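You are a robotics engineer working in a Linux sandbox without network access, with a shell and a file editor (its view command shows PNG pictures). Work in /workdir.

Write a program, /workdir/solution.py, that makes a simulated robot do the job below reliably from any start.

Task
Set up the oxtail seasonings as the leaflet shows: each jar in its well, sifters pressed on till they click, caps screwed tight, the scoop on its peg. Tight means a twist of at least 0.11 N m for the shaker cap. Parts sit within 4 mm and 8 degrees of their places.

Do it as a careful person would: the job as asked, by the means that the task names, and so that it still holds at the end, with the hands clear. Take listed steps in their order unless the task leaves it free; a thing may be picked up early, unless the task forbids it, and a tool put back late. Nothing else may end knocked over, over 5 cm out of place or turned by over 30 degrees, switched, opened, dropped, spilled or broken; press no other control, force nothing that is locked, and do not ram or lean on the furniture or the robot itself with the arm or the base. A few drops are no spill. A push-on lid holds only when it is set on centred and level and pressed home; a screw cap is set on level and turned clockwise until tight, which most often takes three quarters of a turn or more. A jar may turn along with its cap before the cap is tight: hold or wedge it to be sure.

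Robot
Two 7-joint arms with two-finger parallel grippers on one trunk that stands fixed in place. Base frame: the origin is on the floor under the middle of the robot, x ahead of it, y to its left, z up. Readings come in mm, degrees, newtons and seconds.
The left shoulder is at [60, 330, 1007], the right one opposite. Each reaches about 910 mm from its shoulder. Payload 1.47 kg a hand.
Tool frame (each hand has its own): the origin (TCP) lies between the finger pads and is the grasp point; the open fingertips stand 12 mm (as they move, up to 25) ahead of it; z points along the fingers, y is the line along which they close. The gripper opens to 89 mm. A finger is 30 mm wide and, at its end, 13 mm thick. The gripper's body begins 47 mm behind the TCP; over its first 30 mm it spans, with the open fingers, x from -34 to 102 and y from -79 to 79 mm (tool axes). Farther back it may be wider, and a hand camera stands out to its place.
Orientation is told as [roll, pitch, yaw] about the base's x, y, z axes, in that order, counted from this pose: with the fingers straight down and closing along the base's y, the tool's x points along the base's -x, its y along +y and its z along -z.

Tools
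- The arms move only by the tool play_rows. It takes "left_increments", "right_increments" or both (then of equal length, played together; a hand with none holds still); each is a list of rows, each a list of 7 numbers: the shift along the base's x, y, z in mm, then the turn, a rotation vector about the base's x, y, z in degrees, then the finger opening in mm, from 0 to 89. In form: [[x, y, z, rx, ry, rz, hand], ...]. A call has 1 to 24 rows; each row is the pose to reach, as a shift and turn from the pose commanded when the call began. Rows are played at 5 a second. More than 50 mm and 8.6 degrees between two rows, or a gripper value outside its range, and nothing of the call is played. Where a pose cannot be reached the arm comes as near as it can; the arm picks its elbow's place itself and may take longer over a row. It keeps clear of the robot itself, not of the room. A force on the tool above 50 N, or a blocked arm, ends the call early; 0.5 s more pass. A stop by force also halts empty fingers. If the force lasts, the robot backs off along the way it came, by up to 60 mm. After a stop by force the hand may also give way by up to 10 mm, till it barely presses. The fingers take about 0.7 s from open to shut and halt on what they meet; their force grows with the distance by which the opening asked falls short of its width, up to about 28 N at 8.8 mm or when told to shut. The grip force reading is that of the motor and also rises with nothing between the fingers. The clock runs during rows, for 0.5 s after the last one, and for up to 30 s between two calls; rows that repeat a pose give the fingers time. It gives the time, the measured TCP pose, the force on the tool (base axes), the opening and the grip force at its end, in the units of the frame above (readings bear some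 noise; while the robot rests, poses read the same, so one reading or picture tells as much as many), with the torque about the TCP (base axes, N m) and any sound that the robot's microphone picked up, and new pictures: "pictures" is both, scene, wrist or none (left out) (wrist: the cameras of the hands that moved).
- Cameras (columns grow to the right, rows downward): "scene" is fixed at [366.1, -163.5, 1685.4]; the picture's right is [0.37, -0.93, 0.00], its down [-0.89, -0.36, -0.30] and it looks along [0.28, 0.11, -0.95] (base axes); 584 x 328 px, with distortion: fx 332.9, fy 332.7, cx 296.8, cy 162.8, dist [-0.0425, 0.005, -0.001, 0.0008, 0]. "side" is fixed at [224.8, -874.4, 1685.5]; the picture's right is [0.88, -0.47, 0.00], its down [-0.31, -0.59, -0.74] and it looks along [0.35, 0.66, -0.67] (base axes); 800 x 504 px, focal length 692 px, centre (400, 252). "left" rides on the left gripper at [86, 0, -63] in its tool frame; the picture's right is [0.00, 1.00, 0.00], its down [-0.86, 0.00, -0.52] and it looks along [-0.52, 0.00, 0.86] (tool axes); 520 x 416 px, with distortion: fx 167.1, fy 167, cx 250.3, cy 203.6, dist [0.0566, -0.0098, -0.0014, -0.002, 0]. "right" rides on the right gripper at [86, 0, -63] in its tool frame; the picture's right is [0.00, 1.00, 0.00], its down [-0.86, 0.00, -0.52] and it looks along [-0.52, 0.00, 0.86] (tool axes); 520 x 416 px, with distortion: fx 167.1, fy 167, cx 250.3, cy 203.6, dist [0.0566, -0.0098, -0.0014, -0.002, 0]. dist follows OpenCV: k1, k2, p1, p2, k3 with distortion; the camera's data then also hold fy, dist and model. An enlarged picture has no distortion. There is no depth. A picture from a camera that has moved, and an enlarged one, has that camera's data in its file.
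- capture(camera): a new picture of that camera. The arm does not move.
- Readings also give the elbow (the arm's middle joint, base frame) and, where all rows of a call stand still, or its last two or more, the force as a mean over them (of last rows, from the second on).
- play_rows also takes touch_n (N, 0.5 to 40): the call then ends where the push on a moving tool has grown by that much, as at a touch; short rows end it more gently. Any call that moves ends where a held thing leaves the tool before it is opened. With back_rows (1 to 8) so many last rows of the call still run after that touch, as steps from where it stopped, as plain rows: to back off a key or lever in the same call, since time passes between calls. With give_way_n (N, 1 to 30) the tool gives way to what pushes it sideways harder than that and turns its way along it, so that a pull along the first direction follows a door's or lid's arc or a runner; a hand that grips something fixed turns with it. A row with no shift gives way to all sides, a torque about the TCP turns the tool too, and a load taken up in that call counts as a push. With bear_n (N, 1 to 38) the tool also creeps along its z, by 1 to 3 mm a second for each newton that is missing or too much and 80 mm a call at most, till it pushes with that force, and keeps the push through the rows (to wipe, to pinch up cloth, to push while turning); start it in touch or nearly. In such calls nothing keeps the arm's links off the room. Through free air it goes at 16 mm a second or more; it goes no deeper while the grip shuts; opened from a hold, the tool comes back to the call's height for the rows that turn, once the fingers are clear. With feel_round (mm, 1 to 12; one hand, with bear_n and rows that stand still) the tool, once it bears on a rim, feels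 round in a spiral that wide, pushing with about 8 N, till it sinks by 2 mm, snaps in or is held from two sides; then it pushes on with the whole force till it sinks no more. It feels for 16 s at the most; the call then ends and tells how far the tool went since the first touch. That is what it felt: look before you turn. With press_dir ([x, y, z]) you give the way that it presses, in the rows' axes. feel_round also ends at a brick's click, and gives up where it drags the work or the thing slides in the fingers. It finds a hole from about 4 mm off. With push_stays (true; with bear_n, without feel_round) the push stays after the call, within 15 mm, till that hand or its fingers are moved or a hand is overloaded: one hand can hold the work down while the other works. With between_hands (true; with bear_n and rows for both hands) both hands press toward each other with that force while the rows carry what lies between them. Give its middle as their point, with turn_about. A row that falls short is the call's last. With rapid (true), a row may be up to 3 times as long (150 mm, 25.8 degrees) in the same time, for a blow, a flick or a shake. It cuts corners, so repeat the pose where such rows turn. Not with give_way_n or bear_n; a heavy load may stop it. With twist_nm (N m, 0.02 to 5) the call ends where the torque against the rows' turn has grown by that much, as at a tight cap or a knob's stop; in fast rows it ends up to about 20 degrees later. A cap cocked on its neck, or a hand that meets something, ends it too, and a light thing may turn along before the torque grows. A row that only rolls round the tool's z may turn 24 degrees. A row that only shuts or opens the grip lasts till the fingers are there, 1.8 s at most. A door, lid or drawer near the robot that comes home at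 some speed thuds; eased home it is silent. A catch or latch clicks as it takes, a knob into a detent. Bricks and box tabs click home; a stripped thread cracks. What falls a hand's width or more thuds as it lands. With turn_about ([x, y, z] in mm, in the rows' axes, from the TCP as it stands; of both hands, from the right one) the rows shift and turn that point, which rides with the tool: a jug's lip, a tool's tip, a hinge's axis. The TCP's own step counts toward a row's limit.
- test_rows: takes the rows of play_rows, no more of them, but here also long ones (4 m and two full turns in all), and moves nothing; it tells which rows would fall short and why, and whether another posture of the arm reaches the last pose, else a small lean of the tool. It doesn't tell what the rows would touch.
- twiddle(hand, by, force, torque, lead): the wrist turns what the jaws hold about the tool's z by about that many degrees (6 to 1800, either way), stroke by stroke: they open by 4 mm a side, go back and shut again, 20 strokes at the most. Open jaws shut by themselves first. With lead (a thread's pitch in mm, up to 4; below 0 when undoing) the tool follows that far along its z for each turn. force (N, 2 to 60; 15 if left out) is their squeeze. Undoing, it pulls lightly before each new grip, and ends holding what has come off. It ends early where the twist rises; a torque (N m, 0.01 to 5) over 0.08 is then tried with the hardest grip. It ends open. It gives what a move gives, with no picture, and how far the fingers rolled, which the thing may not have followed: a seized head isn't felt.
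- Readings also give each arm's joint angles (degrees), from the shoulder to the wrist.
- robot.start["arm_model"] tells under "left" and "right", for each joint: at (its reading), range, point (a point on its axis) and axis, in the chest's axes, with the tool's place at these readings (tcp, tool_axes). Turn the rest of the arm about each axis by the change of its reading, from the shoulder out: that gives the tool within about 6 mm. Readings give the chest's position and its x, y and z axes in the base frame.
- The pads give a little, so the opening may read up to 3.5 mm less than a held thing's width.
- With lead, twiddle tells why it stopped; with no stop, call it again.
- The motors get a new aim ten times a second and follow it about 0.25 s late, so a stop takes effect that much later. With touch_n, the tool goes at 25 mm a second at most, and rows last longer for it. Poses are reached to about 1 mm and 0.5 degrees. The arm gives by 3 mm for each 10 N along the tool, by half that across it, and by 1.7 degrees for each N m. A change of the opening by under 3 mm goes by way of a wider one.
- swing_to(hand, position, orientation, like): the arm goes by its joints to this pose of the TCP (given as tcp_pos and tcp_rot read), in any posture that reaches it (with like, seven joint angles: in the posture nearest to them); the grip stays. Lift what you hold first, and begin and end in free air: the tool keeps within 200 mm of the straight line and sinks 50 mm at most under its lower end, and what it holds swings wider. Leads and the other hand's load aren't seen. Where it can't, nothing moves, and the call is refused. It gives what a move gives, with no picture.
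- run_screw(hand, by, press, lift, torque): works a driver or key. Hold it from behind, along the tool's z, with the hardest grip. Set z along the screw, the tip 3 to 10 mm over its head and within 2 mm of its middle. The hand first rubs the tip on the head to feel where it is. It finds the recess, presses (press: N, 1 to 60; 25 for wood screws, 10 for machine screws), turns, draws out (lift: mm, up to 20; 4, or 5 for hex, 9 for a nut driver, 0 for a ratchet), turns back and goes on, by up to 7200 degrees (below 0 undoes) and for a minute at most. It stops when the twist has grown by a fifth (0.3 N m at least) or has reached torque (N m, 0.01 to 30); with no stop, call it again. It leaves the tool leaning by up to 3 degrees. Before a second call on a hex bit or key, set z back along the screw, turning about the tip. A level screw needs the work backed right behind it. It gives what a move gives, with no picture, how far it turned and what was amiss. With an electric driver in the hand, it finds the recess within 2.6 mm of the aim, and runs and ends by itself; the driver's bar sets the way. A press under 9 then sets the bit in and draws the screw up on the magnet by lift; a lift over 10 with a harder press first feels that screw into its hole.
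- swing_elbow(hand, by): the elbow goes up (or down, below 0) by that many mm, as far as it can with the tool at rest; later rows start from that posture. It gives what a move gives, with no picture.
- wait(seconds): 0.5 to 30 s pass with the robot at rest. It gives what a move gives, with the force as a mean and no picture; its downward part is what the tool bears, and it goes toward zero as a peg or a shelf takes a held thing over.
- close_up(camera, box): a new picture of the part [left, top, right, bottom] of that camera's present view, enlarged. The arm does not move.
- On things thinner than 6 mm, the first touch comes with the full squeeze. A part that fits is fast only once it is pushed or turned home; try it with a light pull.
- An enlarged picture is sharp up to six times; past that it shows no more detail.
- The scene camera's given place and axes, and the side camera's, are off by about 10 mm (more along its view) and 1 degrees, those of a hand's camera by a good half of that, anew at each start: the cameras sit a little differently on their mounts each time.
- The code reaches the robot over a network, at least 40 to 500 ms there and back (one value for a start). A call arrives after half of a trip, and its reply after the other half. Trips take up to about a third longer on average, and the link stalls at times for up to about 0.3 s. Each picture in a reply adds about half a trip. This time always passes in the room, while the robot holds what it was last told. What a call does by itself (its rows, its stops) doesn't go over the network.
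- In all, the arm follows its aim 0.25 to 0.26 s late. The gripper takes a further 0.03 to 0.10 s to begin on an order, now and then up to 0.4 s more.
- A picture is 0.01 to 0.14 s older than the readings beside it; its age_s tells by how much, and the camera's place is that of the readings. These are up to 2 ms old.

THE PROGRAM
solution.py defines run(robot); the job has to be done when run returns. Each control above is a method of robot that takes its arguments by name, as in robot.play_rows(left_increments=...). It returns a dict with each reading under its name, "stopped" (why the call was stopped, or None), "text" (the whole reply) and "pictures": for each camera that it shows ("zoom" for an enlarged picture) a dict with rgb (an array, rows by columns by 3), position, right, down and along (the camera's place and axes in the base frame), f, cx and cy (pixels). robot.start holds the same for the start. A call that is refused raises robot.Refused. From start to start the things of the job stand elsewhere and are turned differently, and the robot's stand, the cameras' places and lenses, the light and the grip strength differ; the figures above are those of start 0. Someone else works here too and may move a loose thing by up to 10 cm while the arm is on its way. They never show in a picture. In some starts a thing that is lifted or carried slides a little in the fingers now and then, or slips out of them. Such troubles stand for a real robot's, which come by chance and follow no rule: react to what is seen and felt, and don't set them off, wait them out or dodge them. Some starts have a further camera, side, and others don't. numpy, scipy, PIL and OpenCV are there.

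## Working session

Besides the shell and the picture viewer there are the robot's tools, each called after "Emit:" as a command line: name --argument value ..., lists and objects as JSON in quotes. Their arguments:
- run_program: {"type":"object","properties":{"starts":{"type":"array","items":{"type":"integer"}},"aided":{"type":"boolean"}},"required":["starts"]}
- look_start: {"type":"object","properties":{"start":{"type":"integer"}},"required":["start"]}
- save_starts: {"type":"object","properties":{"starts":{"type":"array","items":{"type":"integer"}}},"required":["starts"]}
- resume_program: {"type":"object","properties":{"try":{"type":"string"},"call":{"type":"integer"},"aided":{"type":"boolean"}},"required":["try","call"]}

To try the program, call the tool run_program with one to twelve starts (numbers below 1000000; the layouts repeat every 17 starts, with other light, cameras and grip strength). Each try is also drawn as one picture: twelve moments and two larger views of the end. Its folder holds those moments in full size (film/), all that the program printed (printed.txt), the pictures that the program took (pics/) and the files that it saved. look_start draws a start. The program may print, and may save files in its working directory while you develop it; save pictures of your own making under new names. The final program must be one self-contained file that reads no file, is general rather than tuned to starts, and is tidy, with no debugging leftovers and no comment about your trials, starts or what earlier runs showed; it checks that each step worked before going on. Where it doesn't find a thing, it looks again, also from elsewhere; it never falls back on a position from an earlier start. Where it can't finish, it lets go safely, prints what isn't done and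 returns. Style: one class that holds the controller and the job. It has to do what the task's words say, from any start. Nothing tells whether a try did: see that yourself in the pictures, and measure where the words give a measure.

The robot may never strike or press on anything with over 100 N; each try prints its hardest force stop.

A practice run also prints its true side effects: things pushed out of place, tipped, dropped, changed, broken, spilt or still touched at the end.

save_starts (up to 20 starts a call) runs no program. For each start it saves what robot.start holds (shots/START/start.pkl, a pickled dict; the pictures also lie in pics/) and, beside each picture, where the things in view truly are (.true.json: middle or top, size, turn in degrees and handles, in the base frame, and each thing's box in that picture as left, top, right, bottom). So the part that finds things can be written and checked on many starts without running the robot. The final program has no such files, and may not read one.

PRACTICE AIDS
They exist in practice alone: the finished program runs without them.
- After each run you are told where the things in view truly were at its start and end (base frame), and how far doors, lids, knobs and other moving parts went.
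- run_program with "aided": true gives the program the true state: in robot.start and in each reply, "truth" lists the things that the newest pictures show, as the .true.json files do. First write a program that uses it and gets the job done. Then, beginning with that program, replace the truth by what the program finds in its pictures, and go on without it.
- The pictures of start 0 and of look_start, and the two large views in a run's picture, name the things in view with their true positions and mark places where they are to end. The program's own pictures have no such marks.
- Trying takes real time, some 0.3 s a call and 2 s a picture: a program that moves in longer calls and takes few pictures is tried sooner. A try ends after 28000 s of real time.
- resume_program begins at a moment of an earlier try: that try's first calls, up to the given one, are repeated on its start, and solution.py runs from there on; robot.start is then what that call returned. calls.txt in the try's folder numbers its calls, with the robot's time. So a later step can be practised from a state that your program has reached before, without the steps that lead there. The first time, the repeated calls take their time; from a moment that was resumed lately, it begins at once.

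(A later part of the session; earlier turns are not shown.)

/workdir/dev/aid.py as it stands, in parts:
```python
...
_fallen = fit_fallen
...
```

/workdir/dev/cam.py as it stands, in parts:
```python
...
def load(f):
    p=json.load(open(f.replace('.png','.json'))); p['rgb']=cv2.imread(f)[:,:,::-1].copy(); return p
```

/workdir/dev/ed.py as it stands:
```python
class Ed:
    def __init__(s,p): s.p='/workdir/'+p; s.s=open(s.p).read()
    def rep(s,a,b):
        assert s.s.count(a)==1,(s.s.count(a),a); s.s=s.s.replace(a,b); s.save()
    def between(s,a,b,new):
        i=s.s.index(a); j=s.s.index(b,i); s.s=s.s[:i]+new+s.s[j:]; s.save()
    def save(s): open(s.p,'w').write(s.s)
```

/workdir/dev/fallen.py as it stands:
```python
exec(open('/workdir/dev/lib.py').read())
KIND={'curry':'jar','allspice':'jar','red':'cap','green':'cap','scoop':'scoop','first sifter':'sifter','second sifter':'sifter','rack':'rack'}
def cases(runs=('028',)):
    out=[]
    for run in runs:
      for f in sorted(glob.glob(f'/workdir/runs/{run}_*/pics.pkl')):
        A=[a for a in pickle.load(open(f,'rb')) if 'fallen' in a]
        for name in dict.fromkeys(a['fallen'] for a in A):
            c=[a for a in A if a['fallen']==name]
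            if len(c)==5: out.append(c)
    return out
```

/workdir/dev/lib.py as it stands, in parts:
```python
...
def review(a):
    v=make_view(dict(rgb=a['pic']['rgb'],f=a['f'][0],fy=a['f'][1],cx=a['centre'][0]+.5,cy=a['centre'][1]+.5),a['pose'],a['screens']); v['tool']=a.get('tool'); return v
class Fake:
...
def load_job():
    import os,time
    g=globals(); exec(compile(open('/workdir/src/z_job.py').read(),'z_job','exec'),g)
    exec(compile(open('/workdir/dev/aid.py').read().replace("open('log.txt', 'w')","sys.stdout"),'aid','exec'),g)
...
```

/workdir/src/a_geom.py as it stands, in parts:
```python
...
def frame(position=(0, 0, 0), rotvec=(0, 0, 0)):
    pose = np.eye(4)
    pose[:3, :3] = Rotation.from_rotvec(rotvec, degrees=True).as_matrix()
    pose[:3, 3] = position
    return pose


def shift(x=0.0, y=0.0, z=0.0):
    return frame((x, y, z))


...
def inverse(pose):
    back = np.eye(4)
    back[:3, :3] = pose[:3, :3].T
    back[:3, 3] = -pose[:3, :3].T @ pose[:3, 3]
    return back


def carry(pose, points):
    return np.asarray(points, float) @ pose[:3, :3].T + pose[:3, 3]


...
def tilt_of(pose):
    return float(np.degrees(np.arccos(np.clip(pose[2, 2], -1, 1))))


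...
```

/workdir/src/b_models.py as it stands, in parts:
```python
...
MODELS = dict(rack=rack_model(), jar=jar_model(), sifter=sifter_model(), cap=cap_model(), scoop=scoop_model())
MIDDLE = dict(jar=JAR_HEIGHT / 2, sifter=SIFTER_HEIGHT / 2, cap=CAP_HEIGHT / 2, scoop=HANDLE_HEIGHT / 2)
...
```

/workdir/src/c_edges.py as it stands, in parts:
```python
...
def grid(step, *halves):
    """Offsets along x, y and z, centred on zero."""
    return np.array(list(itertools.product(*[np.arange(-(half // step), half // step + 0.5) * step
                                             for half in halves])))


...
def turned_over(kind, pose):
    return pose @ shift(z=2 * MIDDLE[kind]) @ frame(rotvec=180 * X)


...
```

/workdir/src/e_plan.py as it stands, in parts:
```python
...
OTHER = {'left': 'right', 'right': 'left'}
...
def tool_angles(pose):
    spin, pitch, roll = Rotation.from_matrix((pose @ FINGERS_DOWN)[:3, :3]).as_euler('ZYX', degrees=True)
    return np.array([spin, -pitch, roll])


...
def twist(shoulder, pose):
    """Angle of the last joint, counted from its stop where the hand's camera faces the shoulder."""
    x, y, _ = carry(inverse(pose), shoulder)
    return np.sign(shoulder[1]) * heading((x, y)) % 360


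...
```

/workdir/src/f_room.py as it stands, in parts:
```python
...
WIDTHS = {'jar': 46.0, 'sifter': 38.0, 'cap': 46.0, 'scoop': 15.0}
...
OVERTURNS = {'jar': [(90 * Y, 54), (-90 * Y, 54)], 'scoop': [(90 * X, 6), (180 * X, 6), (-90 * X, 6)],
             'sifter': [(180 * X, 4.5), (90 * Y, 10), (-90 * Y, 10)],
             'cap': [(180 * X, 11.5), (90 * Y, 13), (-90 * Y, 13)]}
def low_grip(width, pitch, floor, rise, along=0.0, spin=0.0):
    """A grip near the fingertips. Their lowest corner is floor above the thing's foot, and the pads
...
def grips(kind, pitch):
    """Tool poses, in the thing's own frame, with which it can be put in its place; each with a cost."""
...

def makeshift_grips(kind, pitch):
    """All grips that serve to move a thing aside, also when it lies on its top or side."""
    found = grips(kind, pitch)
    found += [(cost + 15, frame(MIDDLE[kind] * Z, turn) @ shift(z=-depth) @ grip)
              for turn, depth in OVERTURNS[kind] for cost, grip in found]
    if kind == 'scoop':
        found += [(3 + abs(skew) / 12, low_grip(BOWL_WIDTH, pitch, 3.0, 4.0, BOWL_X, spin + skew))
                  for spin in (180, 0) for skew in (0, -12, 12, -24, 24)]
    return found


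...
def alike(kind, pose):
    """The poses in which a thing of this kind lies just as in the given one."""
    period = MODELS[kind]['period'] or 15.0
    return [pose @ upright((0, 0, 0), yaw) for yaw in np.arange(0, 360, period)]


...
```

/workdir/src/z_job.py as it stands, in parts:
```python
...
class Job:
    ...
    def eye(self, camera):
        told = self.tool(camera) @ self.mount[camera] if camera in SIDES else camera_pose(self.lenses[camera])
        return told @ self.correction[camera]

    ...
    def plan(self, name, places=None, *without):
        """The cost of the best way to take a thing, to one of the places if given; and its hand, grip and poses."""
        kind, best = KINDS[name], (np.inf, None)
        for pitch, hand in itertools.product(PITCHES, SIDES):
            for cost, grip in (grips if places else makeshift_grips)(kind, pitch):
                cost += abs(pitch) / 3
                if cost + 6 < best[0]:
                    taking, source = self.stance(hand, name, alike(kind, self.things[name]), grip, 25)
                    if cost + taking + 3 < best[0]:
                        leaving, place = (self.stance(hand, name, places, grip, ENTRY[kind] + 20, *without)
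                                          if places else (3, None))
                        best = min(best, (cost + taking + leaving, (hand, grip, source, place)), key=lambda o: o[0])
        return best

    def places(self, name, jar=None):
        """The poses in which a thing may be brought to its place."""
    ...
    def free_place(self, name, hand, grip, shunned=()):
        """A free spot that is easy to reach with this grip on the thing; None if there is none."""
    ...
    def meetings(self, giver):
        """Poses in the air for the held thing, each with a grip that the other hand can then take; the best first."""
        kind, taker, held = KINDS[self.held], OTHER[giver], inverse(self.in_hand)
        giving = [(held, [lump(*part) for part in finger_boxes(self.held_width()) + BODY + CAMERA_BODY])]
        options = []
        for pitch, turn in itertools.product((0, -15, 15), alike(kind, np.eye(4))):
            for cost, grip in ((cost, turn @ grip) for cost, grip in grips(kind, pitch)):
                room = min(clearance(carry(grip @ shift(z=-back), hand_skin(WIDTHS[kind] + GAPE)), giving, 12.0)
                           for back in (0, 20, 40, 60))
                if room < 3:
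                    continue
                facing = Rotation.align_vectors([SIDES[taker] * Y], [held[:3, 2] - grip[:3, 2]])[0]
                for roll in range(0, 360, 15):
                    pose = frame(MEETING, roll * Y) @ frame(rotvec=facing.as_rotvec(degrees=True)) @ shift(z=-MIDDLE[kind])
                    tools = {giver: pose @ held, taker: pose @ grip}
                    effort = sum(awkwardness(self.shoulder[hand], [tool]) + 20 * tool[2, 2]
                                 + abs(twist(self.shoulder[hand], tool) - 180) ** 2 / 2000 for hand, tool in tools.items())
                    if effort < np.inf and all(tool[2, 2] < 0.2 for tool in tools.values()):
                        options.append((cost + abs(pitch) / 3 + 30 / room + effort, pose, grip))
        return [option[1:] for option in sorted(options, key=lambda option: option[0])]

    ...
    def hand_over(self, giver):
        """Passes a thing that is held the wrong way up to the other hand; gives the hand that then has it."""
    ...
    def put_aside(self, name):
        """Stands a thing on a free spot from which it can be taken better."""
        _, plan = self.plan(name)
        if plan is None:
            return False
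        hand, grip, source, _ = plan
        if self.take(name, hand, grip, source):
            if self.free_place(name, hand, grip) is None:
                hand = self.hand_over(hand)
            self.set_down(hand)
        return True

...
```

```bash
cd /workdir && python3 - <<'E'
exec(open('dev/ed.py').read())
r=Ed('src/f_room.py')
r.rep('''def makeshift_grips(kind, pitch):
    """All grips that serve to move a thing aside, also when it lies on its top or side."""
    found = grips(kind, pitch)
    found += [(cost + 15, frame(MIDDLE[kind] * Z, turn) @ shift(z=-depth) @ grip)
              for turn, depth in OVERTURNS[kind] for cost, grip in found]
    if kind == 'scoop':
''','''def makeshift_grips(kind, pitch, tilt):
    """All grips that serve to move a thing aside, also when it lies on its top or side."""
    found = grips(kind, pitch)
    if tilt > 30:
        found += [(cost + 3, frame(MIDDLE[kind] * Z, turn) @ shift(z=-depth) @ grip)
                  for turn, depth in OVERTURNS[kind] for cost, grip in found]
    elif kind == 'scoop':
''')
e=Ed('src/z_job.py')
e.rep("in (grips if places else makeshift_grips)(kind, pitch):","in grips(kind, pitch) if places else makeshift_grips(kind, pitch, tilt_of(self.things[name])):")
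E
cat > dev/ev_grab.py <<'E'
exec(open('/workdir/dev/fallen.py').read()); load_job(); import time
C=pickle.load(open('/workdir/tmp/cases.pkl','rb'))
from multiprocessing import Pool
def one(i):
    c=C[i]; name=c[0]['fallen']; kind=KIND[name]; t=c[0]['true']; true=np.array(t['centre'],float)
    try: pose=pickle.load(open(f'/workdir/tmp/fit{i}.pkl','rb'))
    except FileNotFoundError:
        pose,_=_fallen([review(a) for a in c[2:]],kind,true+grid(3.0,3,3,3)); pickle.dump(pose,open(f'/workdir/tmp/fit{i}.pkl','wb'))
    j=Job(Fake(0)); j.things={k:v for k,v in c[0]['things'].items() if k in('rack','curry','allspice')}; j.things[name]=pose; j.table=j.things['rack'][2,3]; j.placed={'curry','allspice'}
    t0=time.time(); c1,p1=j.plan(name,j.places(name,'curry'),'curry'); c2,p2=j.plan(name)
    s=f"{i} {name[-6:]} at {np.round(carry(inverse(j.things['rack']),true))} rackY {j.things['rack'][1,3]:.0f} tilt {tilt_of(pose):.0f} direct {c1:.0f} aside {c2:.0f}"
    if p1 is None and p2:
        hand,grip,src,_=p2; s+=f' {hand} {np.round(tool_angles(src@grip))}'
        j.held,j.in_hand=name,inverse(grip); del j.things[name]
        if j.free_place(name,hand,grip) is None:
            M=j.meetings(hand); s+=f' meetings {len(M)}'
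            for p,g in M[:1]: s+=f' {(p@grip)[:3,2]} {(p@g)[:3,2]} tw {twist(j.shoulder[hand],p@grip):.0f} {twist(j.shoulder[OTHER[hand]],p@g):.0f}'
    return s+f' {time.time()-t0:.0f}s'
for s in Pool(2).map(one,range(len(C)),1): print(s)
E
rm -f tmp/fit*.pkl; OMP_NUM_THREADS=1 python3 dev/ev_grab.py
```

```text
0 sifter at [127. -17.   4.] rackY -40 tilt 180 direct inf aside inf 1s
1 sifter at [ -52. -265.    4.] rackY -40 tilt 180 direct inf aside 9 right [-75.  -0.  -0.] meetings 378 [ 0.  1. -0.] [-0. -1.  0.] tw 129 219 1s
2 red at [22. -2. 59.] rackY -40 tilt 90 direct inf aside inf 1s
3 green at [-80. -74.  16.] rackY -40 tilt 11 direct 11 aside 6 1s
4 sifter at [ 3.  1. 40.] rackY 60 tilt 180 direct inf aside inf 1s
5 sifter at [-31.  20.  12.] rackY 60 tilt 0 direct inf aside inf 2s
6 red at [-69.  47.  18.] rackY 60 tilt 18 direct 8 aside 6 0s
7 green at [-2.  2. 63.] rackY 60 tilt 78 direct inf aside 22 right [-79.  -9.  55.] meetings 0 2s
8 sifter at [11. -1. 40.] rackY 61 tilt 180 direct inf aside 38 left [90.  0. -0.] meetings 378 [-0. -1.  0.] [ 0.  1. -0.] tw 129 219 2s
9 red at [10. -1. 63.] rackY 61 tilt 101 direct inf aside 26 left [ 89.  -7. -43.] meetings 78 [-0.12 -0.84 -0.52] [-0.12  0.84 -0.52] tw 113 203 1s
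10 sifter at [ 16. -56. 106.] rackY 111 tilt 47 direct 10 aside 9 1s
11 red at [ 80. 359.  21.] rackY 111 tilt 89 direct inf aside 12 left [179.  -8. -15.] meetings 0 1s
12 green at [  -0. -129.   18.] rackY 111 tilt 15 direct 8 aside 6 0s
13 sifter at [ 31. 108.   5.] rackY 111 tilt 180 direct inf aside 28 left [-90.  20.  -0.] meetings 645 [-0.07 -0.98 -0.16] [-0.07  0.98 -0.16] tw 113 204 2s
14 red at [-51.  41.  20.] rackY 111 tilt 0 direct 13 aside 13 1s
15 sifter at [23. -1. 40.] rackY -40 tilt 180 direct inf aside inf 1s
16 sifter at [-28. -11.  12.] rackY -40 tilt 0 direct 37 aside 19 2s
```

```bash
cd /workdir && python3 - <<'E'
exec(open('dev/ed.py').read())
r=Ed('src/f_room.py')
r.rep('''    found = grips(kind, pitch)
    if tilt > 30:''','''    found = grips(kind, pitch)
    if MODELS[kind]['period'] is None:
        found += [(8 + abs(roll), frame(rotvec=roll * X) @ low_grip(WIDTHS[kind], pitch, MIDDLE[kind], 1.0))
                  for roll in (0, 4, -4)]
    if tilt > 30:''')
e=Ed('src/z_job.py')
e.rep('''        for pitch, turn in itertools.product((0, -15, 15), alike(kind, np.eye(4))):
            for cost, grip in ((cost, turn @ grip) for cost, grip in grips(kind, pitch)):
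''','''        for pitch, turn, over in itertools.product((0, -15, 15), alike(kind, np.eye(4)), (False, True)):
            for cost, grip in grips(kind, pitch):
                cost, grip = (cost + 60, turned_over(kind, turn) @ grip) if over else (cost, turn @ grip)
''')
e.rep('''            if self.free_place(name, hand, grip) is None:
                hand = self.hand_over(hand)
''','''            for _ in range(2):
                if self.held and self.free_place(name, hand, inverse(self.in_hand)) is None:
                    hand = self.hand_over(hand)
''')
E
OMP_NUM_THREADS=1 python3 dev/ev_grab.py | grep -E "^(0|2|4|5|7|8|11|13|15) "
```

```text
0 sifter at [127. -17.   4.] rackY -40 tilt 180 direct inf aside inf 2s
2 red at [22. -2. 59.] rackY -40 tilt 90 direct inf aside 29 right [-96. -10.  17.] meetings 76 [ 0.13  0.64 -0.75] [ 0.13 -0.64 -0.75] tw 286 197 3s
4 sifter at [ 3.  1. 40.] rackY 60 tilt 180 direct inf aside 34 left [94.  0.  0.] meetings 542 [-0. -1.  0.] [ 0.  1. -0.] tw 129 219 5s
5 sifter at [-31.  20.  12.] rackY 60 tilt 0 direct inf aside 30 left [-5.  0.  0.] 4s
7 green at [-2.  2. 63.] rackY 60 tilt 78 direct inf aside 22 right [-79.  -9.  55.] meetings 59 [ 0.03  0.74 -0.67] [ 0.03 -0.74 -0.67] tw 287 197 2s
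8 sifter at [11. -1. 40.] rackY 61 tilt 180 direct inf aside 30 left [90.  0. -4.] meetings 532 [ 0.02 -1.   -0.03] [ 0.02  1.   -0.03] tw 145 235 4s
11 red at [ 80. 359.  21.] rackY 111 tilt 89 direct inf aside 12 left [179.  -8. -15.] meetings 0 1s
13 sifter at [ 31. 108.   5.] rackY 111 tilt 180 direct inf aside 28 left [-90.  20.  -0.] meetings 645 [-0.07 -0.98 -0.16] [-0.07  0.98 -0.16] tw 113 204 5s
15 sifter at [23. -1. 40.] rackY -40 tilt 180 direct inf aside 33 right [-90.  -0.   4.] meetings 532 [ 0.02  1.   -0.03] [ 0.02 -1.   -0.03] tw 145 235 5s
```

```bash
cd /workdir && ls && ls dev src && wc -l src/*.py && cat dev/build.sh
```

```text
__pycache__
dev
pics
runs
shots
solution.py
src
start0
tmp
dev:
aid.py
ba0.py
base.py
build.sh
cam.py
dimfit.py
drop.py
e1.py
e2.py
e3.py
e4.py
e5.py
ed.py
ev_fallen.py
ev_grab.py
ev_hue.py
ev_plan.py
ev_route.py
ev_spot.py
ev_wood.py
exp1.py
fallen.py
fit2.py
fit_rack.py
l.sh
lib.py
log.sh
m1.py
mont.py
mont2.py
mont3.py
mont4.py
rect.py
show.py
sum.py

src:
a_geom.py
b_models.py
c_edges.py
d_detect.py
e_plan.py
f_room.py
z_job.py
   63 src/a_geom.py
   96 src/b_models.py
  255 src/c_edges.py
  143 src/d_detect.py
   81 src/e_plan.py
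  164 src/f_room.py
  858 src/z_job.py
 1660 total
#!/bin/bash
cd /workdir; cat src/*.py > solution.py; for f in "$@"; do cat $f >> solution.py; done; python3 -m py_compile solution.py
```

```bash
cd /workdir && cat src/z_job.py | sed -n 1,520p
```

```text
# ---------------------------------------------------------------- the job

KINDS = {'rack': 'rack', 'curry': 'jar', 'allspice': 'jar', 'first sifter': 'sifter', 'second sifter': 'sifter',
         'red': 'cap', 'green': 'cap', 'scoop': 'scoop'}
SEARCH_ORDER = ('red', 'green', 'curry', 'first sifter', 'second sifter', 'scoop', 'allspice')
CAP_OF = {'curry': 'red', 'allspice': 'green'}
SIFTER_SEAT, CAP_LOOSE, CAP_TIGHT = 94.8, 87.7, 83.8
# How far above its place a thing first meets what it goes into or onto.
ENTRY = {'jar': 28.5, 'sifter': 6.5, 'cap': 16.5, 'scoop': 17.0}
SCOOP_PLACE = upright((PEG[0], PEG[1] + HOLE_X, PLATE_TOP), -90)
LEAFLET_LEAN = 25.0
NOMINAL_TABLE = 740.0
TALLEST = JAR_HEIGHT + 20
GAPE = 16.0
HOOK_TILT = 15.0
ENOUGH_EDGES = 0.5
DOWN = [0, 0, -1]
MEETING = (585, 0, 950)


class Job:
    def __init__(self, robot):
        self.robot = robot
        self.now = robot.start
        self.shoulder = {hand: np.array(robot.start['arm_model'][hand]['point'][0]) + robot.start['chest position']
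                         for hand in SIDES}
        self.opening = {hand: OPEN for hand in SIDES}
        self.bias = {camera: np.eye(4) for camera in robot.start['pictures']}
        self.aim = {hand: self.tool(hand) for hand in SIDES}
        self.lenses = robot.start['pictures']
        self.mount = {hand: inverse(self.tool(hand)) @ camera_pose(self.lenses[hand]) for hand in SIDES}
        self.correction = {camera: np.eye(4) for camera in self.lenses}
        self.gains = {camera: np.ones(3, np.float32) for camera in self.lenses}
        self.table = NOMINAL_TABLE
        self.things = {}
        self.placed = set()
        self.upset = set()
        self.leaflet = None
        self.gaps = np.full((len(MAP_X), len(MAP_Y)), 100.0)
        self.held = None
        self.in_hand = np.eye(4)
        self.sounds = ''

    # ------------------------------------------------------------ moving

    def tool(self, hand):
        pose = frame(self.now[hand + '_tcp_pos'])
        pose[:3, :3] = Rotation.from_euler('xyz', self.now[hand + '_tcp_rot'], degrees=True).as_matrix()
        return self.bias[hand] @ pose @ FINGERS_DOWN

    def rows(self, hand, poses):
        aim, turn, rows = self.aim[hand], np.zeros(3), []
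        for pose in poses:
            short = turn_between(aim, pose)
            turn = min((short, short - 360 * unit(short)), key=lambda way: np.linalg.norm(way - turn))
            rows.append([float(v) for v in (*(pose[:3, 3] - aim[:3, 3]), *turn, self.opening[hand])])
        return {hand + '_increments': rows}

    def play(self, hand, poses, trust=1.0, **options):
        """Plays poses as rows; False if stopped. Trust is how far the measured pose replaces the one aimed at."""
        self.now = self.robot.play_rows(**self.rows(hand, poses), **options)
        self.sounds += str(self.now.get('heard', ''))
        self.aim[hand] = blend(poses[-1], self.tool(hand), 1.0 if self.now['stopped'] else trust)
        return not self.now['stopped']

    def follow(self, hand, poses, trust=1.0, **options):
        for first in range(0, len(poses), 20):
            part = poses[first:first + 20]
            last = first + 20 >= len(poses)
            if not self.play(hand, part + part[-1:] * (2 * last), trust * last, **options):
                return False
        return True

    def slide(self, hand, goal, stride=15.0, trust=0.8, **options):
        return self.follow(hand, steps(self.aim[hand], goal, stride), trust, **options)

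    def set_fingers(self, hand, opening):
        self.opening[hand] = float(opening)
        self.play(hand, [self.aim[hand]] * 3, 0.0)

    def clicked(self):
        return 'snap' in self.sounds

    def closed_on(self, hand, width):
        return -4.5 < self.now[hand + '_width'] - width < 3.5

    def held_width(self):
        return width_at(KINDS[self.held], inverse(self.in_hand))

    def obstacles(self, *without):
        found = [(pose, LUMPS[KINDS[name]]) for name, pose in self.things.items() if name not in without]
        if self.leaflet is not None:
            found.append((self.leaflet @ frame(rotvec=(0, LEAFLET_LEAN, 0)), LUMPS['leaflet']))
        return found

    def spin_to(self, hand, goal):
        """The spin that brings the hand to the goal's heading without passing the last joint's stop."""
        start, shoulder = self.aim[hand], self.shoulder[hand]
        rough = (SIDES[hand] * (twist(shoulder, goal) - self.now[hand + '_joint angles'][6] - 180)
                 + wrap(heading(goal[:3, 3] - shoulder) - heading(start[:3, 3] - shoulder)))
        return rough + wrap(tool_angles(goal)[0] - tool_angles(start)[0] - rough)

    def route(self, hand, goal):
        """The lowest way to the goal that keeps clear; an empty hand crosses above all that may have been moved."""
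        start, spin = self.aim[hand], self.spin_to(hand, goal)
        lowest = max(start[2, 3], goal[2, 3])
        loaded = self.held and not self.opening[hand]
        if loaded:
            load = carry(self.in_hand, lump_skin(LUMPS[KINDS[self.held]]))
            points = np.concatenate([hand_skin(self.held_width()), load])
        else:
            points, lowest = hand_skin(self.opening[hand]), max(lowest, self.table + TALLEST + 30)
        obstacles = self.obstacles(self.held)
        ends = [(pose[:3, 3], clearance(carry(pose, points), obstacles)) for pose in (start, goal)]

        def sag(pose):
            body, drop = carry(pose, points), 0
            if at_cells(self.gaps, body[body[:, 2] < body[:, 2].min() + 40]).min() > 10:
                while body[:, 2].min() - drop > self.table + 32 and clearance(body - (drop + 10) * Z, obstacles) > 25:
                    drop += 10
            return drop

        best = (-np.inf, None)
        for rise, back in sorted(itertools.product((0, 25, 50, 80, 120, 170), (0, 60, 130)), key=sum):
            path = arch(self.shoulder[hand], start, goal, spin, lowest + rise, back,
                        *((25.0, sag) if loaded else (35.0,)))
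            spare = np.inf
            for pose in (pose for a, b in zip([start] + path, path) for pose in steps(a, b, 12.0)):
                wanted = min(20.0, *(room - 3 + 0.25 * np.linalg.norm(pose[:3, 3] - end) for end, room in ends))
                spare = min(spare, clearance(carry(pose, points), obstacles) - wanted)
                if spare < best[0]:
                    break
            if spare >= 0:
                return path
            best = max(best, (spare, path), key=lambda item: item[0])
        return best[1]

    def arrived(self, hand, goal):
        return distance(self.tool(hand), goal) < 12 and np.linalg.norm(turn_between(self.tool(hand), goal)) < 5

    def open_route(self, hand, goal):
        """The way to the goal, or None if the arm cannot follow it from its present posture."""
        path = self.route(hand, goal)
        stride = max(3, len(path) // 24 + 1)
        test = self.robot.test_rows(**self.rows(hand, path[::-stride][::-1]))
        return None if hand + ' hand would fall short' in test else path

    def travel(self, hand, goal):
        """Goes to the goal through free air; False if the hand did not get there."""
        path = self.open_route(hand, goal)
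        if path is None:
            self.park(hand)
            path = self.open_route(hand, goal)
        return path is not None and self.follow(hand, path) and self.arrived(hand, goal)

    def swivel(self, hand):
        return abs(self.now[hand + '_joint angles'][2])

    def park(self, *hands):
        """Takes hands out of the way and brings their elbows back up."""
        for hand in hands:
            position, spin = (320, 500 * SIDES[hand], 1060), 60 * SIDES[hand]
            goal = tool_pose(position, spin)
            if not self.arrived(hand, goal):
                path = self.open_route(hand, goal) or self.route(hand, tool_pose(
                    (min(self.aim[hand][0, 3], 600), self.aim[hand][1, 3], 1060), *tool_angles(self.aim[hand])))
                self.follow(hand, path)
            if self.swivel(hand) > 40 or not self.arrived(hand, goal):
                with contextlib.suppress(self.robot.Refused):
                    self.now = self.robot.swing_to(hand=hand, position=position, orientation=(0, 0, spin),
                                                   like=(-33, -33, 0, 125, 0, 87, twist(self.shoulder[hand], goal) - 180))
                    self.aim[hand] = self.tool(hand)

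    def call_up(self, hand):
        """Readies one hand for work and keeps the other out of its way."""
        self.park(*(other for other in SIDES if other != hand or self.swivel(hand) > 60))

    def back_off(self, hand):
        self.slide(hand, self.aim[hand] @ shift(z=-60), trust=1.0)

    # ------------------------------------------------------------ seeing

    def eye(self, camera):
        told = self.tool(camera) @ self.mount[camera] if camera in SIDES else camera_pose(self.lenses[camera])
        return told @ self.correction[camera]

    def look(self, camera, centre=None, radius=0.0):
        """A new view from a camera; enlarged to a ball in the room if one is given."""
        if centre is None:
            picture = self.robot.capture(camera=camera)['pictures'][camera]
        else:
            part = picture_part(self.lenses[camera], carry(inverse(self.eye(camera)), centre), radius)
            picture = self.robot.close_up(camera=camera, box=part)['pictures']['zoom']
        told = self.bias[camera] @ camera_pose(picture)
        view = make_view(picture, told @ self.correction[camera], gains=self.gains[camera])
        if camera in SIDES:
            view['tool'] = told @ inverse(self.mount[camera])
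            view['screens'].append((view['tool'], finger_boxes(self.now[camera + '_width'])))
        return view

    def look_at(self, camera, name, pose, margin):
        """An enlarged view of a thing, in which the other things count as screens."""
        boxes = np.array(bounds(LUMPS[KINDS[name]]))
        low, high = boxes[:, 0].min(0), boxes[:, 1].max(0)
        view = self.look(camera, carry(pose, (low + high) / 2), (high - low).max() / 2 + margin)
        view['screens'] += [(other, [box(*part) for part in bounds(LUMPS[KINDS[key]], -1.0)])
                            for key, other in self.things.items()
                            if key != name and KINDS[key] in ('rack', 'jar')
                            and (key == 'rack' or np.linalg.norm(other[:2, 3] - pose[:2, 3]) > 30)
                            and not (key == 'rack' and pose[2, 3] > self.table + 3)]
        return view

    def examine(self, camera, name, guess, reach, swing, lift=1e-3):
        """The pose of a thing that lies near a guess, or None."""
        view, kind = self.look_at(camera, name, guess, reach + 8), KINDS[name]
        either_way = kind in self.upset and MODELS[kind]['period'] is None
        pose, share = fit_standing(view, kind, guess, reach, swing, lift, either_way)
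        return pose if share > ENOUGH_EDGES and has_hue(view, name.split()[-1], pose) else None

    def inspect(self, name, eye, point):
        """The pose of a thing that lies any way up and at any height on the line from an eye to a point, or None."""
        kind, hand = KINDS[name], 'left' if point[1] > 0 else 'right'
        top = 116 if np.linalg.norm(point[:2] - self.things['rack'][:2, 3]) < 150 else 56
        ray = point + np.outer(self.table + np.arange(4, top, 4) - point[2], (eye - point) / (eye - point)[2])
        reach = {'jar': 24, 'scoop': 12}.get(kind, 8)
        self.call_up(hand)
        self.opening[hand] = OPEN
        views = []
        for turn, pitch in ((70, 0), (160, -10), (250, 0)):
            self.travel(hand, self.lookout(hand, ray.mean(0), turn, pitch, 170 - top / 4))
            views.append(self.look(hand, ray.mean(0), top / 2 + (40 if reach == 8 else 85)))
            views[-1]['screens'] += [(self.things[jar], bounds(LUMPS['jar'], -3.0)[:1])
                                     for jar in WELLS if jar in self.things]
        pose, share = fit_fallen(views, kind, (ray[:, None] + grid(4.0, reach, reach, 0)).reshape(-1, 3))
        new = all(distance(pose, other) > 20 for key, other in self.things.items() if KINDS[key] == kind)
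        coloured = sum(has_hue(view, name.split()[-1], pose) for view in views) > 1
        return pose if share > ENOUGH_EDGES + 0.1 and coloured and new else None

    def lookout(self, hand, centre, turn, pitch, away):
        """A hand pose above everything from which its camera sees the centre."""
        shoulder = self.shoulder[hand]
        pose = tool_pose(centre, heading(centre - shoulder) + SIDES[hand] * turn, pitch) @ shift(-10, 0, -away)
        pose = within_reach(shoulder, pose)
        while clearance(carry(pose, hand_skin(OPEN)), self.obstacles()) < 35 and pose[0, 3] > 400:
            pose = shift(-15, 0, 5) @ pose
        return pose

    def calibrate_hand(self, hand):
        """Finds how a hand's camera really sits from views of the rack; gives the rack's pose, or None."""
        model, views, seen = MODELS['rack'], [], []
        self.opening[hand] = OPEN
        for turn, pitch, away in ((40, 25, 190), (95, 0, 150), (190, -32, 170), (255, -5, 210), (150, -8, 150)):
            rack = seen[-1] if seen else self.things['rack']
            self.travel(hand, self.lookout(hand, carry(self.things['rack'], 20 * Z), turn, pitch, away))
            view = self.look(hand, carry(rack, 20 * Z), 120)
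            seeds = search(view, model, [upright(rack[:3, 3], heading(rack[:3, 0]))], grid(3.0, 39, 39, 15), 2.2)
            pose, share = polish([view], model, seeds, (5, 5, 5, 1, 1, 2))[0]
            if share > ENOUGH_EDGES:
                views.append(view)
                seen.append(pose)
        if len(views) < 3:
            return None

        def arrange(values):
            return [(dict(view, pose=view['pose'] @ frame(values[:3], values[3:6])), upright(values[6:9], values[9]))
                    for view in views]

        def mismatch(values):
            corners = np.array(list(itertools.product((-60, 60), (-80, 80), [20])))
            return np.concatenate([(carry(moved['pose'] @ inverse(view['pose']) @ pose, corners)
                                    - carry(rack, corners)).ravel()
                                   for view, pose, (moved, rack) in zip(views, seen, arrange(values))]
                                  + [(values - start) / spread])

        start = np.r_[np.zeros(6), seen[0][:2, 3], self.table, heading(seen[0][:3, 0])]
        spread = np.array([8, 8, 8, 1, 1, 1, 30, 30, 5, 3.0])
        values, shares = refine(model, arrange, least_squares(mismatch, start, loss='soft_l1').x, spread,
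                                (2.0, 1.2, 0.8, 0.8))
        self.correction[hand] = self.correction[hand] @ frame(values[:3], values[3:6])
        self.gains[hand] *= colour_gains(views, seen[0])
        return upright(values[6:9], values[9]) if np.median(shares) > ENOUGH_EDGES else None

    def get_bearings(self):
        """Finds the rack and the leaflet, and corrects each camera's place by the rack."""
        self.park(*SIDES)
        overview = self.look('scene')
        self.leaflet = find_leaflet(overview, self.table)
        for guess in spot(overview, 'rack', self.table, lambda points: points[..., 0] > 850):
            view = self.look('scene', carry(guess, 20 * Z), 140)
            seen, share = fit_standing(view, 'rack', guess, 18, 7.5, 20)
            if share > ENOUGH_EDGES:
                break
        else:
            return False
        self.gains['scene'] *= colour_gains([view], seen)
        self.things['rack'] = upright((*seen[:2, 3], self.table), heading(seen[:3, 0]))
        racks = {}
        for hand in SIDES:
            racks[hand] = self.calibrate_hand(hand)
            self.park(hand)
            if racks[hand] is None:
                return False
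            self.things['rack'] = racks[hand]
        rack = self.things['rack'] = blend(*racks.values(), 0.5)
        for hand in SIDES:
            self.bias[hand] = frame(rack[:3, 3] - racks[hand][:3, 3])
            self.aim[hand] = self.tool(hand)
        self.table = rack[2, 3]
        self.correction['scene'] = inverse(view['pose']) @ rack @ inverse(seen) @ view['pose']
        overview['pose'] = self.eye('scene')
        self.leaflet = find_leaflet(overview, self.table)
        return True

    def find(self, camera):
        """Looks over the table with a camera for the missing things; those that may have fallen are inspected."""
        overview = self.look(camera)
        eye = overview['pose'][:3, 3]

        def barred(points, kind):
            mask = np.zeros(points.shape[:-1], bool)
            for name, pose in self.things.items():
                if kind not in self.upset or KINDS[name] == kind:
                    mask |= hidden(eye, eye + (points - eye) * 1.6, pose, bounds(LUMPS[KINDS[name]], -2.0))
            if self.leaflet is not None:
                behind = carry(inverse(self.leaflet), points)
                mask |= (behind[..., 0] > 0) & (np.abs(behind[..., 1]) < 240)
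            return mask

        for name in sorted(self.missing(), key=lambda name: KINDS[name] in self.upset):
            kind, look = KINDS[name], name.split()[-1]
            for guess in spot(overview, look, self.table, functools.partial(barred, kind=kind)):
                if kind in self.upset:
                    pose = self.inspect(name, eye, carry(guess, LOOKS[look][2] * Z))
                else:
                    pose = self.examine(camera, name, guess, *((24, 45) if kind == 'jar' else (12, 10)))
                if pose is not None:
                    self.things[name] = pose
                    break
        return overview

    def survey(self):
        """Finds all loose things anew; True if none is missing."""
        self.things = {name: pose for name, pose in self.things.items() if name == 'rack' or name in self.placed}
        while True:
            self.park(*SIDES)
            overview = self.find('scene')
            for (hand, side), aside in itertools.product(SIDES.items(), (0, 220)):
                if self.missing():
                    self.call_up(hand)
                    self.opening[hand] = OPEN
                    centre = carry(self.things['rack'], (0, side * aside, 0))
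                    self.travel(hand, self.lookout(hand, centre, 160, -22, 260))
                    self.find(hand)
            self.gaps = clutter_gaps(overview, self.table, self.obstacles())
            lost = {KINDS[name] for name in self.missing()}
            if lost <= self.upset:
                return not lost
            self.upset |= lost

    def missing(self):
        return [name for name in SEARCH_ORDER if name not in self.things]

    def measure_held(self, hand):
        """Sees how the held thing lies in the fingers; False if it cannot be made out."""
        kind, model = KINDS[self.held], MODELS[KINDS[self.held]]
        view = self.look_at(hand, self.held, self.tool(hand) @ self.in_hand, 16)
        tool = view['tool']

        def placed(values):
            return tool @ frame(values[:3], values[3:]) @ self.in_hand

        def fitted(start, spread):
            values, (share,) = refine(model, lambda v: [(view, placed(v))], start, spread, (1.5, 1.0, 0.6, 0.6))
            return share, placed(values)

        (pose, share), = polish([view], model, [tool @ self.in_hand], (2, 2, 0.3, 0.3, 0.3, 0.3),
                                (2.0, 1.2, 0.8, 0.6, 0.6))
        offsets = grid(1.5, 13.5, 0, 18) @ tool[:3, :3].T
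        seeds = search(view, model, [tool @ shift(z=15) @ frame(rotvec=angle * Y) @ shift(z=-15) @ self.in_hand
                                     for angle in grid(4.0, 28)[:, 0]], offsets, 1.0)
        slid_share, slid = max((fitted(np.r_[change[:3, 3], turn_between(np.eye(4), change)], (3, 0.5, 3, 1, 5, 1))
                                for change in (inverse(tool) @ seed @ inverse(self.in_hand) for seed in seeds)),
                               key=lambda fit: fit[0])
        self.debug = (share, slid_share, inverse(tool @ self.in_hand) @ pose, inverse(tool @ self.in_hand) @ slid)
        if slid_share > share + 0.1:
            pose, share = slid, slid_share
        if share > ENOUGH_EDGES:
            self.in_hand = inverse(tool) @ pose
        return share > ENOUGH_EDGES

    # ------------------------------------------------------------ choosing a grip

    def strain(self, hand, poses, opening, obstacles):
        """How awkward these tool poses are; infinite if one is out of reach or too near something."""
        cost = awkwardness(self.shoulder[hand], poses) if poses[0][2, 2] < -0.55 else np.inf
        if cost == np.inf:
            return cost
        points = np.concatenate([carry(pose, hand_skin(opening)) for pose in poses])
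        room = min(clearance(points, obstacles, 20.0), carry(poses[0], BODY_SKIN)[:, 2].min() - self.table)
        clutter = at_cells(self.gaps, points[points[:, 2] < self.table + 50]).min(initial=12)
        return cost + 60 / room + 12 - clutter if room >= 2 else np.inf

    def stance(self, hand, name, poses, grip, rise, *without):
        """The least awkward of a thing's poses for a hand that has this grip on it, with its strain."""
        obstacles, width, options = self.obstacles(name, *without), width_at(KINDS[name], grip), []
        for pose in poses:
            tool = pose @ grip
            strain = self.strain(hand, [tool, shift(z=rise) @ tool, tool @ shift(z=-30), tool @ shift(z=-60)],
                                 width + GAPE, obstacles)
            grounded = (strain < np.inf and tilt_of(pose) > 7
                        and clearance(carry(tool, hand_skin(width)), [(self.things['rack'], FLOORS)]) < -1)
            options.append((np.inf if grounded else strain, pose))
        return min(options, key=lambda option: option[0])

    def plan(self, name, places=None, *without):
        """The cost of the best way to take a thing, to one of the places if given; and its hand, grip and poses."""
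        kind, best = KINDS[name], (np.inf, None)
        for pitch, hand in itertools.product(PITCHES, SIDES):
            for cost, grip in grips(kind, pitch) if places else makeshift_grips(kind, pitch, tilt_of(self.things[name])):
                cost += abs(pitch) / 3
                if cost + 6 < best[0]:
                    taking, source = self.stance(hand, name, alike(kind, self.things[name]), grip, 25)
                    if cost + taking + 3 < best[0]:
                        leaving, place = (self.stance(hand, name, places, grip, ENTRY[kind] + 20, *without)
                                          if places else (3, None))
                        best = min(best, (cost + taking + leaving, (hand, grip, source, place)), key=lambda o: o[0])
        return best

    def places(self, name, jar=None):
        """The poses in which a thing may be brought to its place."""
        kind, rack = KINDS[name], self.things['rack']
        if kind == 'scoop':
            return [rack @ SCOOP_PLACE @ frame(rotvec=roll * X) for roll in (0, 3, -3, 6, -6)]
        if kind == 'jar':
            return alike(kind, rack @ shift(*WELLS[name], PLATE_TOP))
        return alike(kind, self.things[jar] @ shift(z=SIFTER_SEAT if kind == 'sifter' else CAP_LOOSE))

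    def cargo(self, jar):
        """A jar and what sits on it."""
        if jar is None:
            return []
        return [name for name in self.placed if np.linalg.norm(self.things[name][:2, 3] - self.things[jar][:2, 3]) < 15]

    def free_spots(self, name):
        """Poses for a thing on bare table, each with a cost, the roomiest and nearest first."""
        kind, rack = KINDS[name], self.things['rack']
        obstacles = self.obstacles(name) + [(rack @ shift(*well, PLATE_TOP), LUMPS['jar']) for well in WELLS.values()]
        points, spots = lump_skin(LUMPS[kind]), []
        for x, y in itertools.product(range(540, 700, 20), range(-300, 401, 20)):
            for yaw in range(0, 180, 30) if kind == 'scoop' else [0]:
                pose = upright((x, y, self.table), yaw)
                body = carry(pose, points)
                room = min(clearance(body, obstacles, 50.0), 1.5 * at_cells(self.gaps, body).min())
                if room > 12:
                    spots.append((0.08 * abs(y - rack[1, 3]) + 0.08 * abs(x - 590) - room, pose))
        return sorted(spots, key=lambda spot: spot[0])

    def free_place(self, name, hand, grip, shunned=()):
        """A free spot that is easy to reach with this grip on the thing; None if there is none."""
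        best = (np.inf, None)
        for cost, pose in self.free_spots(name):
            if cost + 3 < best[0] and all(distance(pose, other) > 30 for other in shunned):
                turns = [pose @ upright((0, 0, 0), yaw) for yaw in range(0, 360, 180 if name == 'scoop' else 30)]
                strain, place = self.stance(hand, name, turns, grip, 25)
                best = min(best, (cost + strain, place), key=lambda option: option[0])
        return best[1]

    def meetings(self, giver):
        """Poses in the air for the held thing, each with a grip that the other hand can then take; the best first."""
        kind, taker, held = KINDS[self.held], OTHER[giver], inverse(self.in_hand)
        giving = [(held, [lump(*part) for part in finger_boxes(self.held_width()) + BODY + CAMERA_BODY])]
        options = []
        for pitch, turn, over in itertools.product((0, -15, 15), alike(kind, np.eye(4)), (False, True)):
            for cost, grip in grips(kind, pitch):
                cost, grip = (cost + 60, turned_over(kind, turn) @ grip) if over else (cost, turn @ grip)
                room = min(clearance(carry(grip @ shift(z=-back), hand_skin(WIDTHS[kind] + GAPE)), giving, 12.0)
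                           for back in (0, 20, 40, 60))
                if room < 3:
                    continue
                facing = Rotation.align_vectors([SIDES[taker] * Y], [held[:3, 2] - grip[:3, 2]])[0]
                for roll in range(0, 360, 15):
                    pose = frame(MEETING, roll * Y) @ frame(rotvec=facing.as_rotvec(degrees=True)) @ shift(z=-MIDDLE[kind])
                    tools = {giver: pose @ held, taker: pose @ grip}
                    effort = sum(awkwardness(self.shoulder[hand], [tool]) + 20 * tool[2, 2]
                                 + abs(twist(self.shoulder[hand], tool) - 180) ** 2 / 2000 for hand, tool in tools.items())
                    if effort < np.inf and all(tool[2, 2] < 0.2 for tool in tools.values()):
                        options.append((cost + abs(pitch) / 3 + 30 / room + effort, pose, grip))
        return [option[1:] for option in sorted(options, key=lambda option: option[0])]

    # ------------------------------------------------------------ taking and leaving

    def take(self, name, hand, grip, source):
        """Picks a thing up. If that fails, the thing's pose is either corrected or forgotten."""
        kind = KINDS[name]
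        self.call_up(hand)
        self.opening[hand] = width_at(kind, grip) + GAPE
        above = within_reach(self.shoulder[hand], shift(z=70 if kind != 'jar' else 45) @ source @ grip @ shift(z=-45))
        seen = self.examine(hand, name, source, 14, 8) if self.travel(hand, above) else None
        if seen is not None and self.stance(hand, name, [seen], grip, 25)[0] == np.inf:
            self.things[name] = seen
            return False
        if seen is not None:
            near = self.slide(hand, seen @ grip @ shift(z=-62 if kind == 'jar' else -48), touch_n=4)
            seen = self.examine(hand, name, seen, 5, 3) if near else None
        del self.things[name]
        if seen is None or not self.grasp(name, hand, grip, seen):
            return False
        self.slide(hand, shift(z=25) @ self.aim[hand], 9.0)
        return self.still_holds(hand)

    def grasp(self, name, hand, grip, seen):
        """Moves in on a thing from near by and shuts the fingers on it; backs off if they do not find it."""
        width, goal = width_at(KINDS[name], grip), seen @ grip
        if self.slide(hand, goal @ shift(z=-20), touch_n=4) and self.slide(hand, goal @ shift(z=-4.5), touch_n=4):
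            self.slide(hand, goal, trust=0.4, touch_n=4)
            self.set_fingers(hand, 0)
        if not self.closed_on(hand, width):
            self.upset.add(KINDS[name])
```

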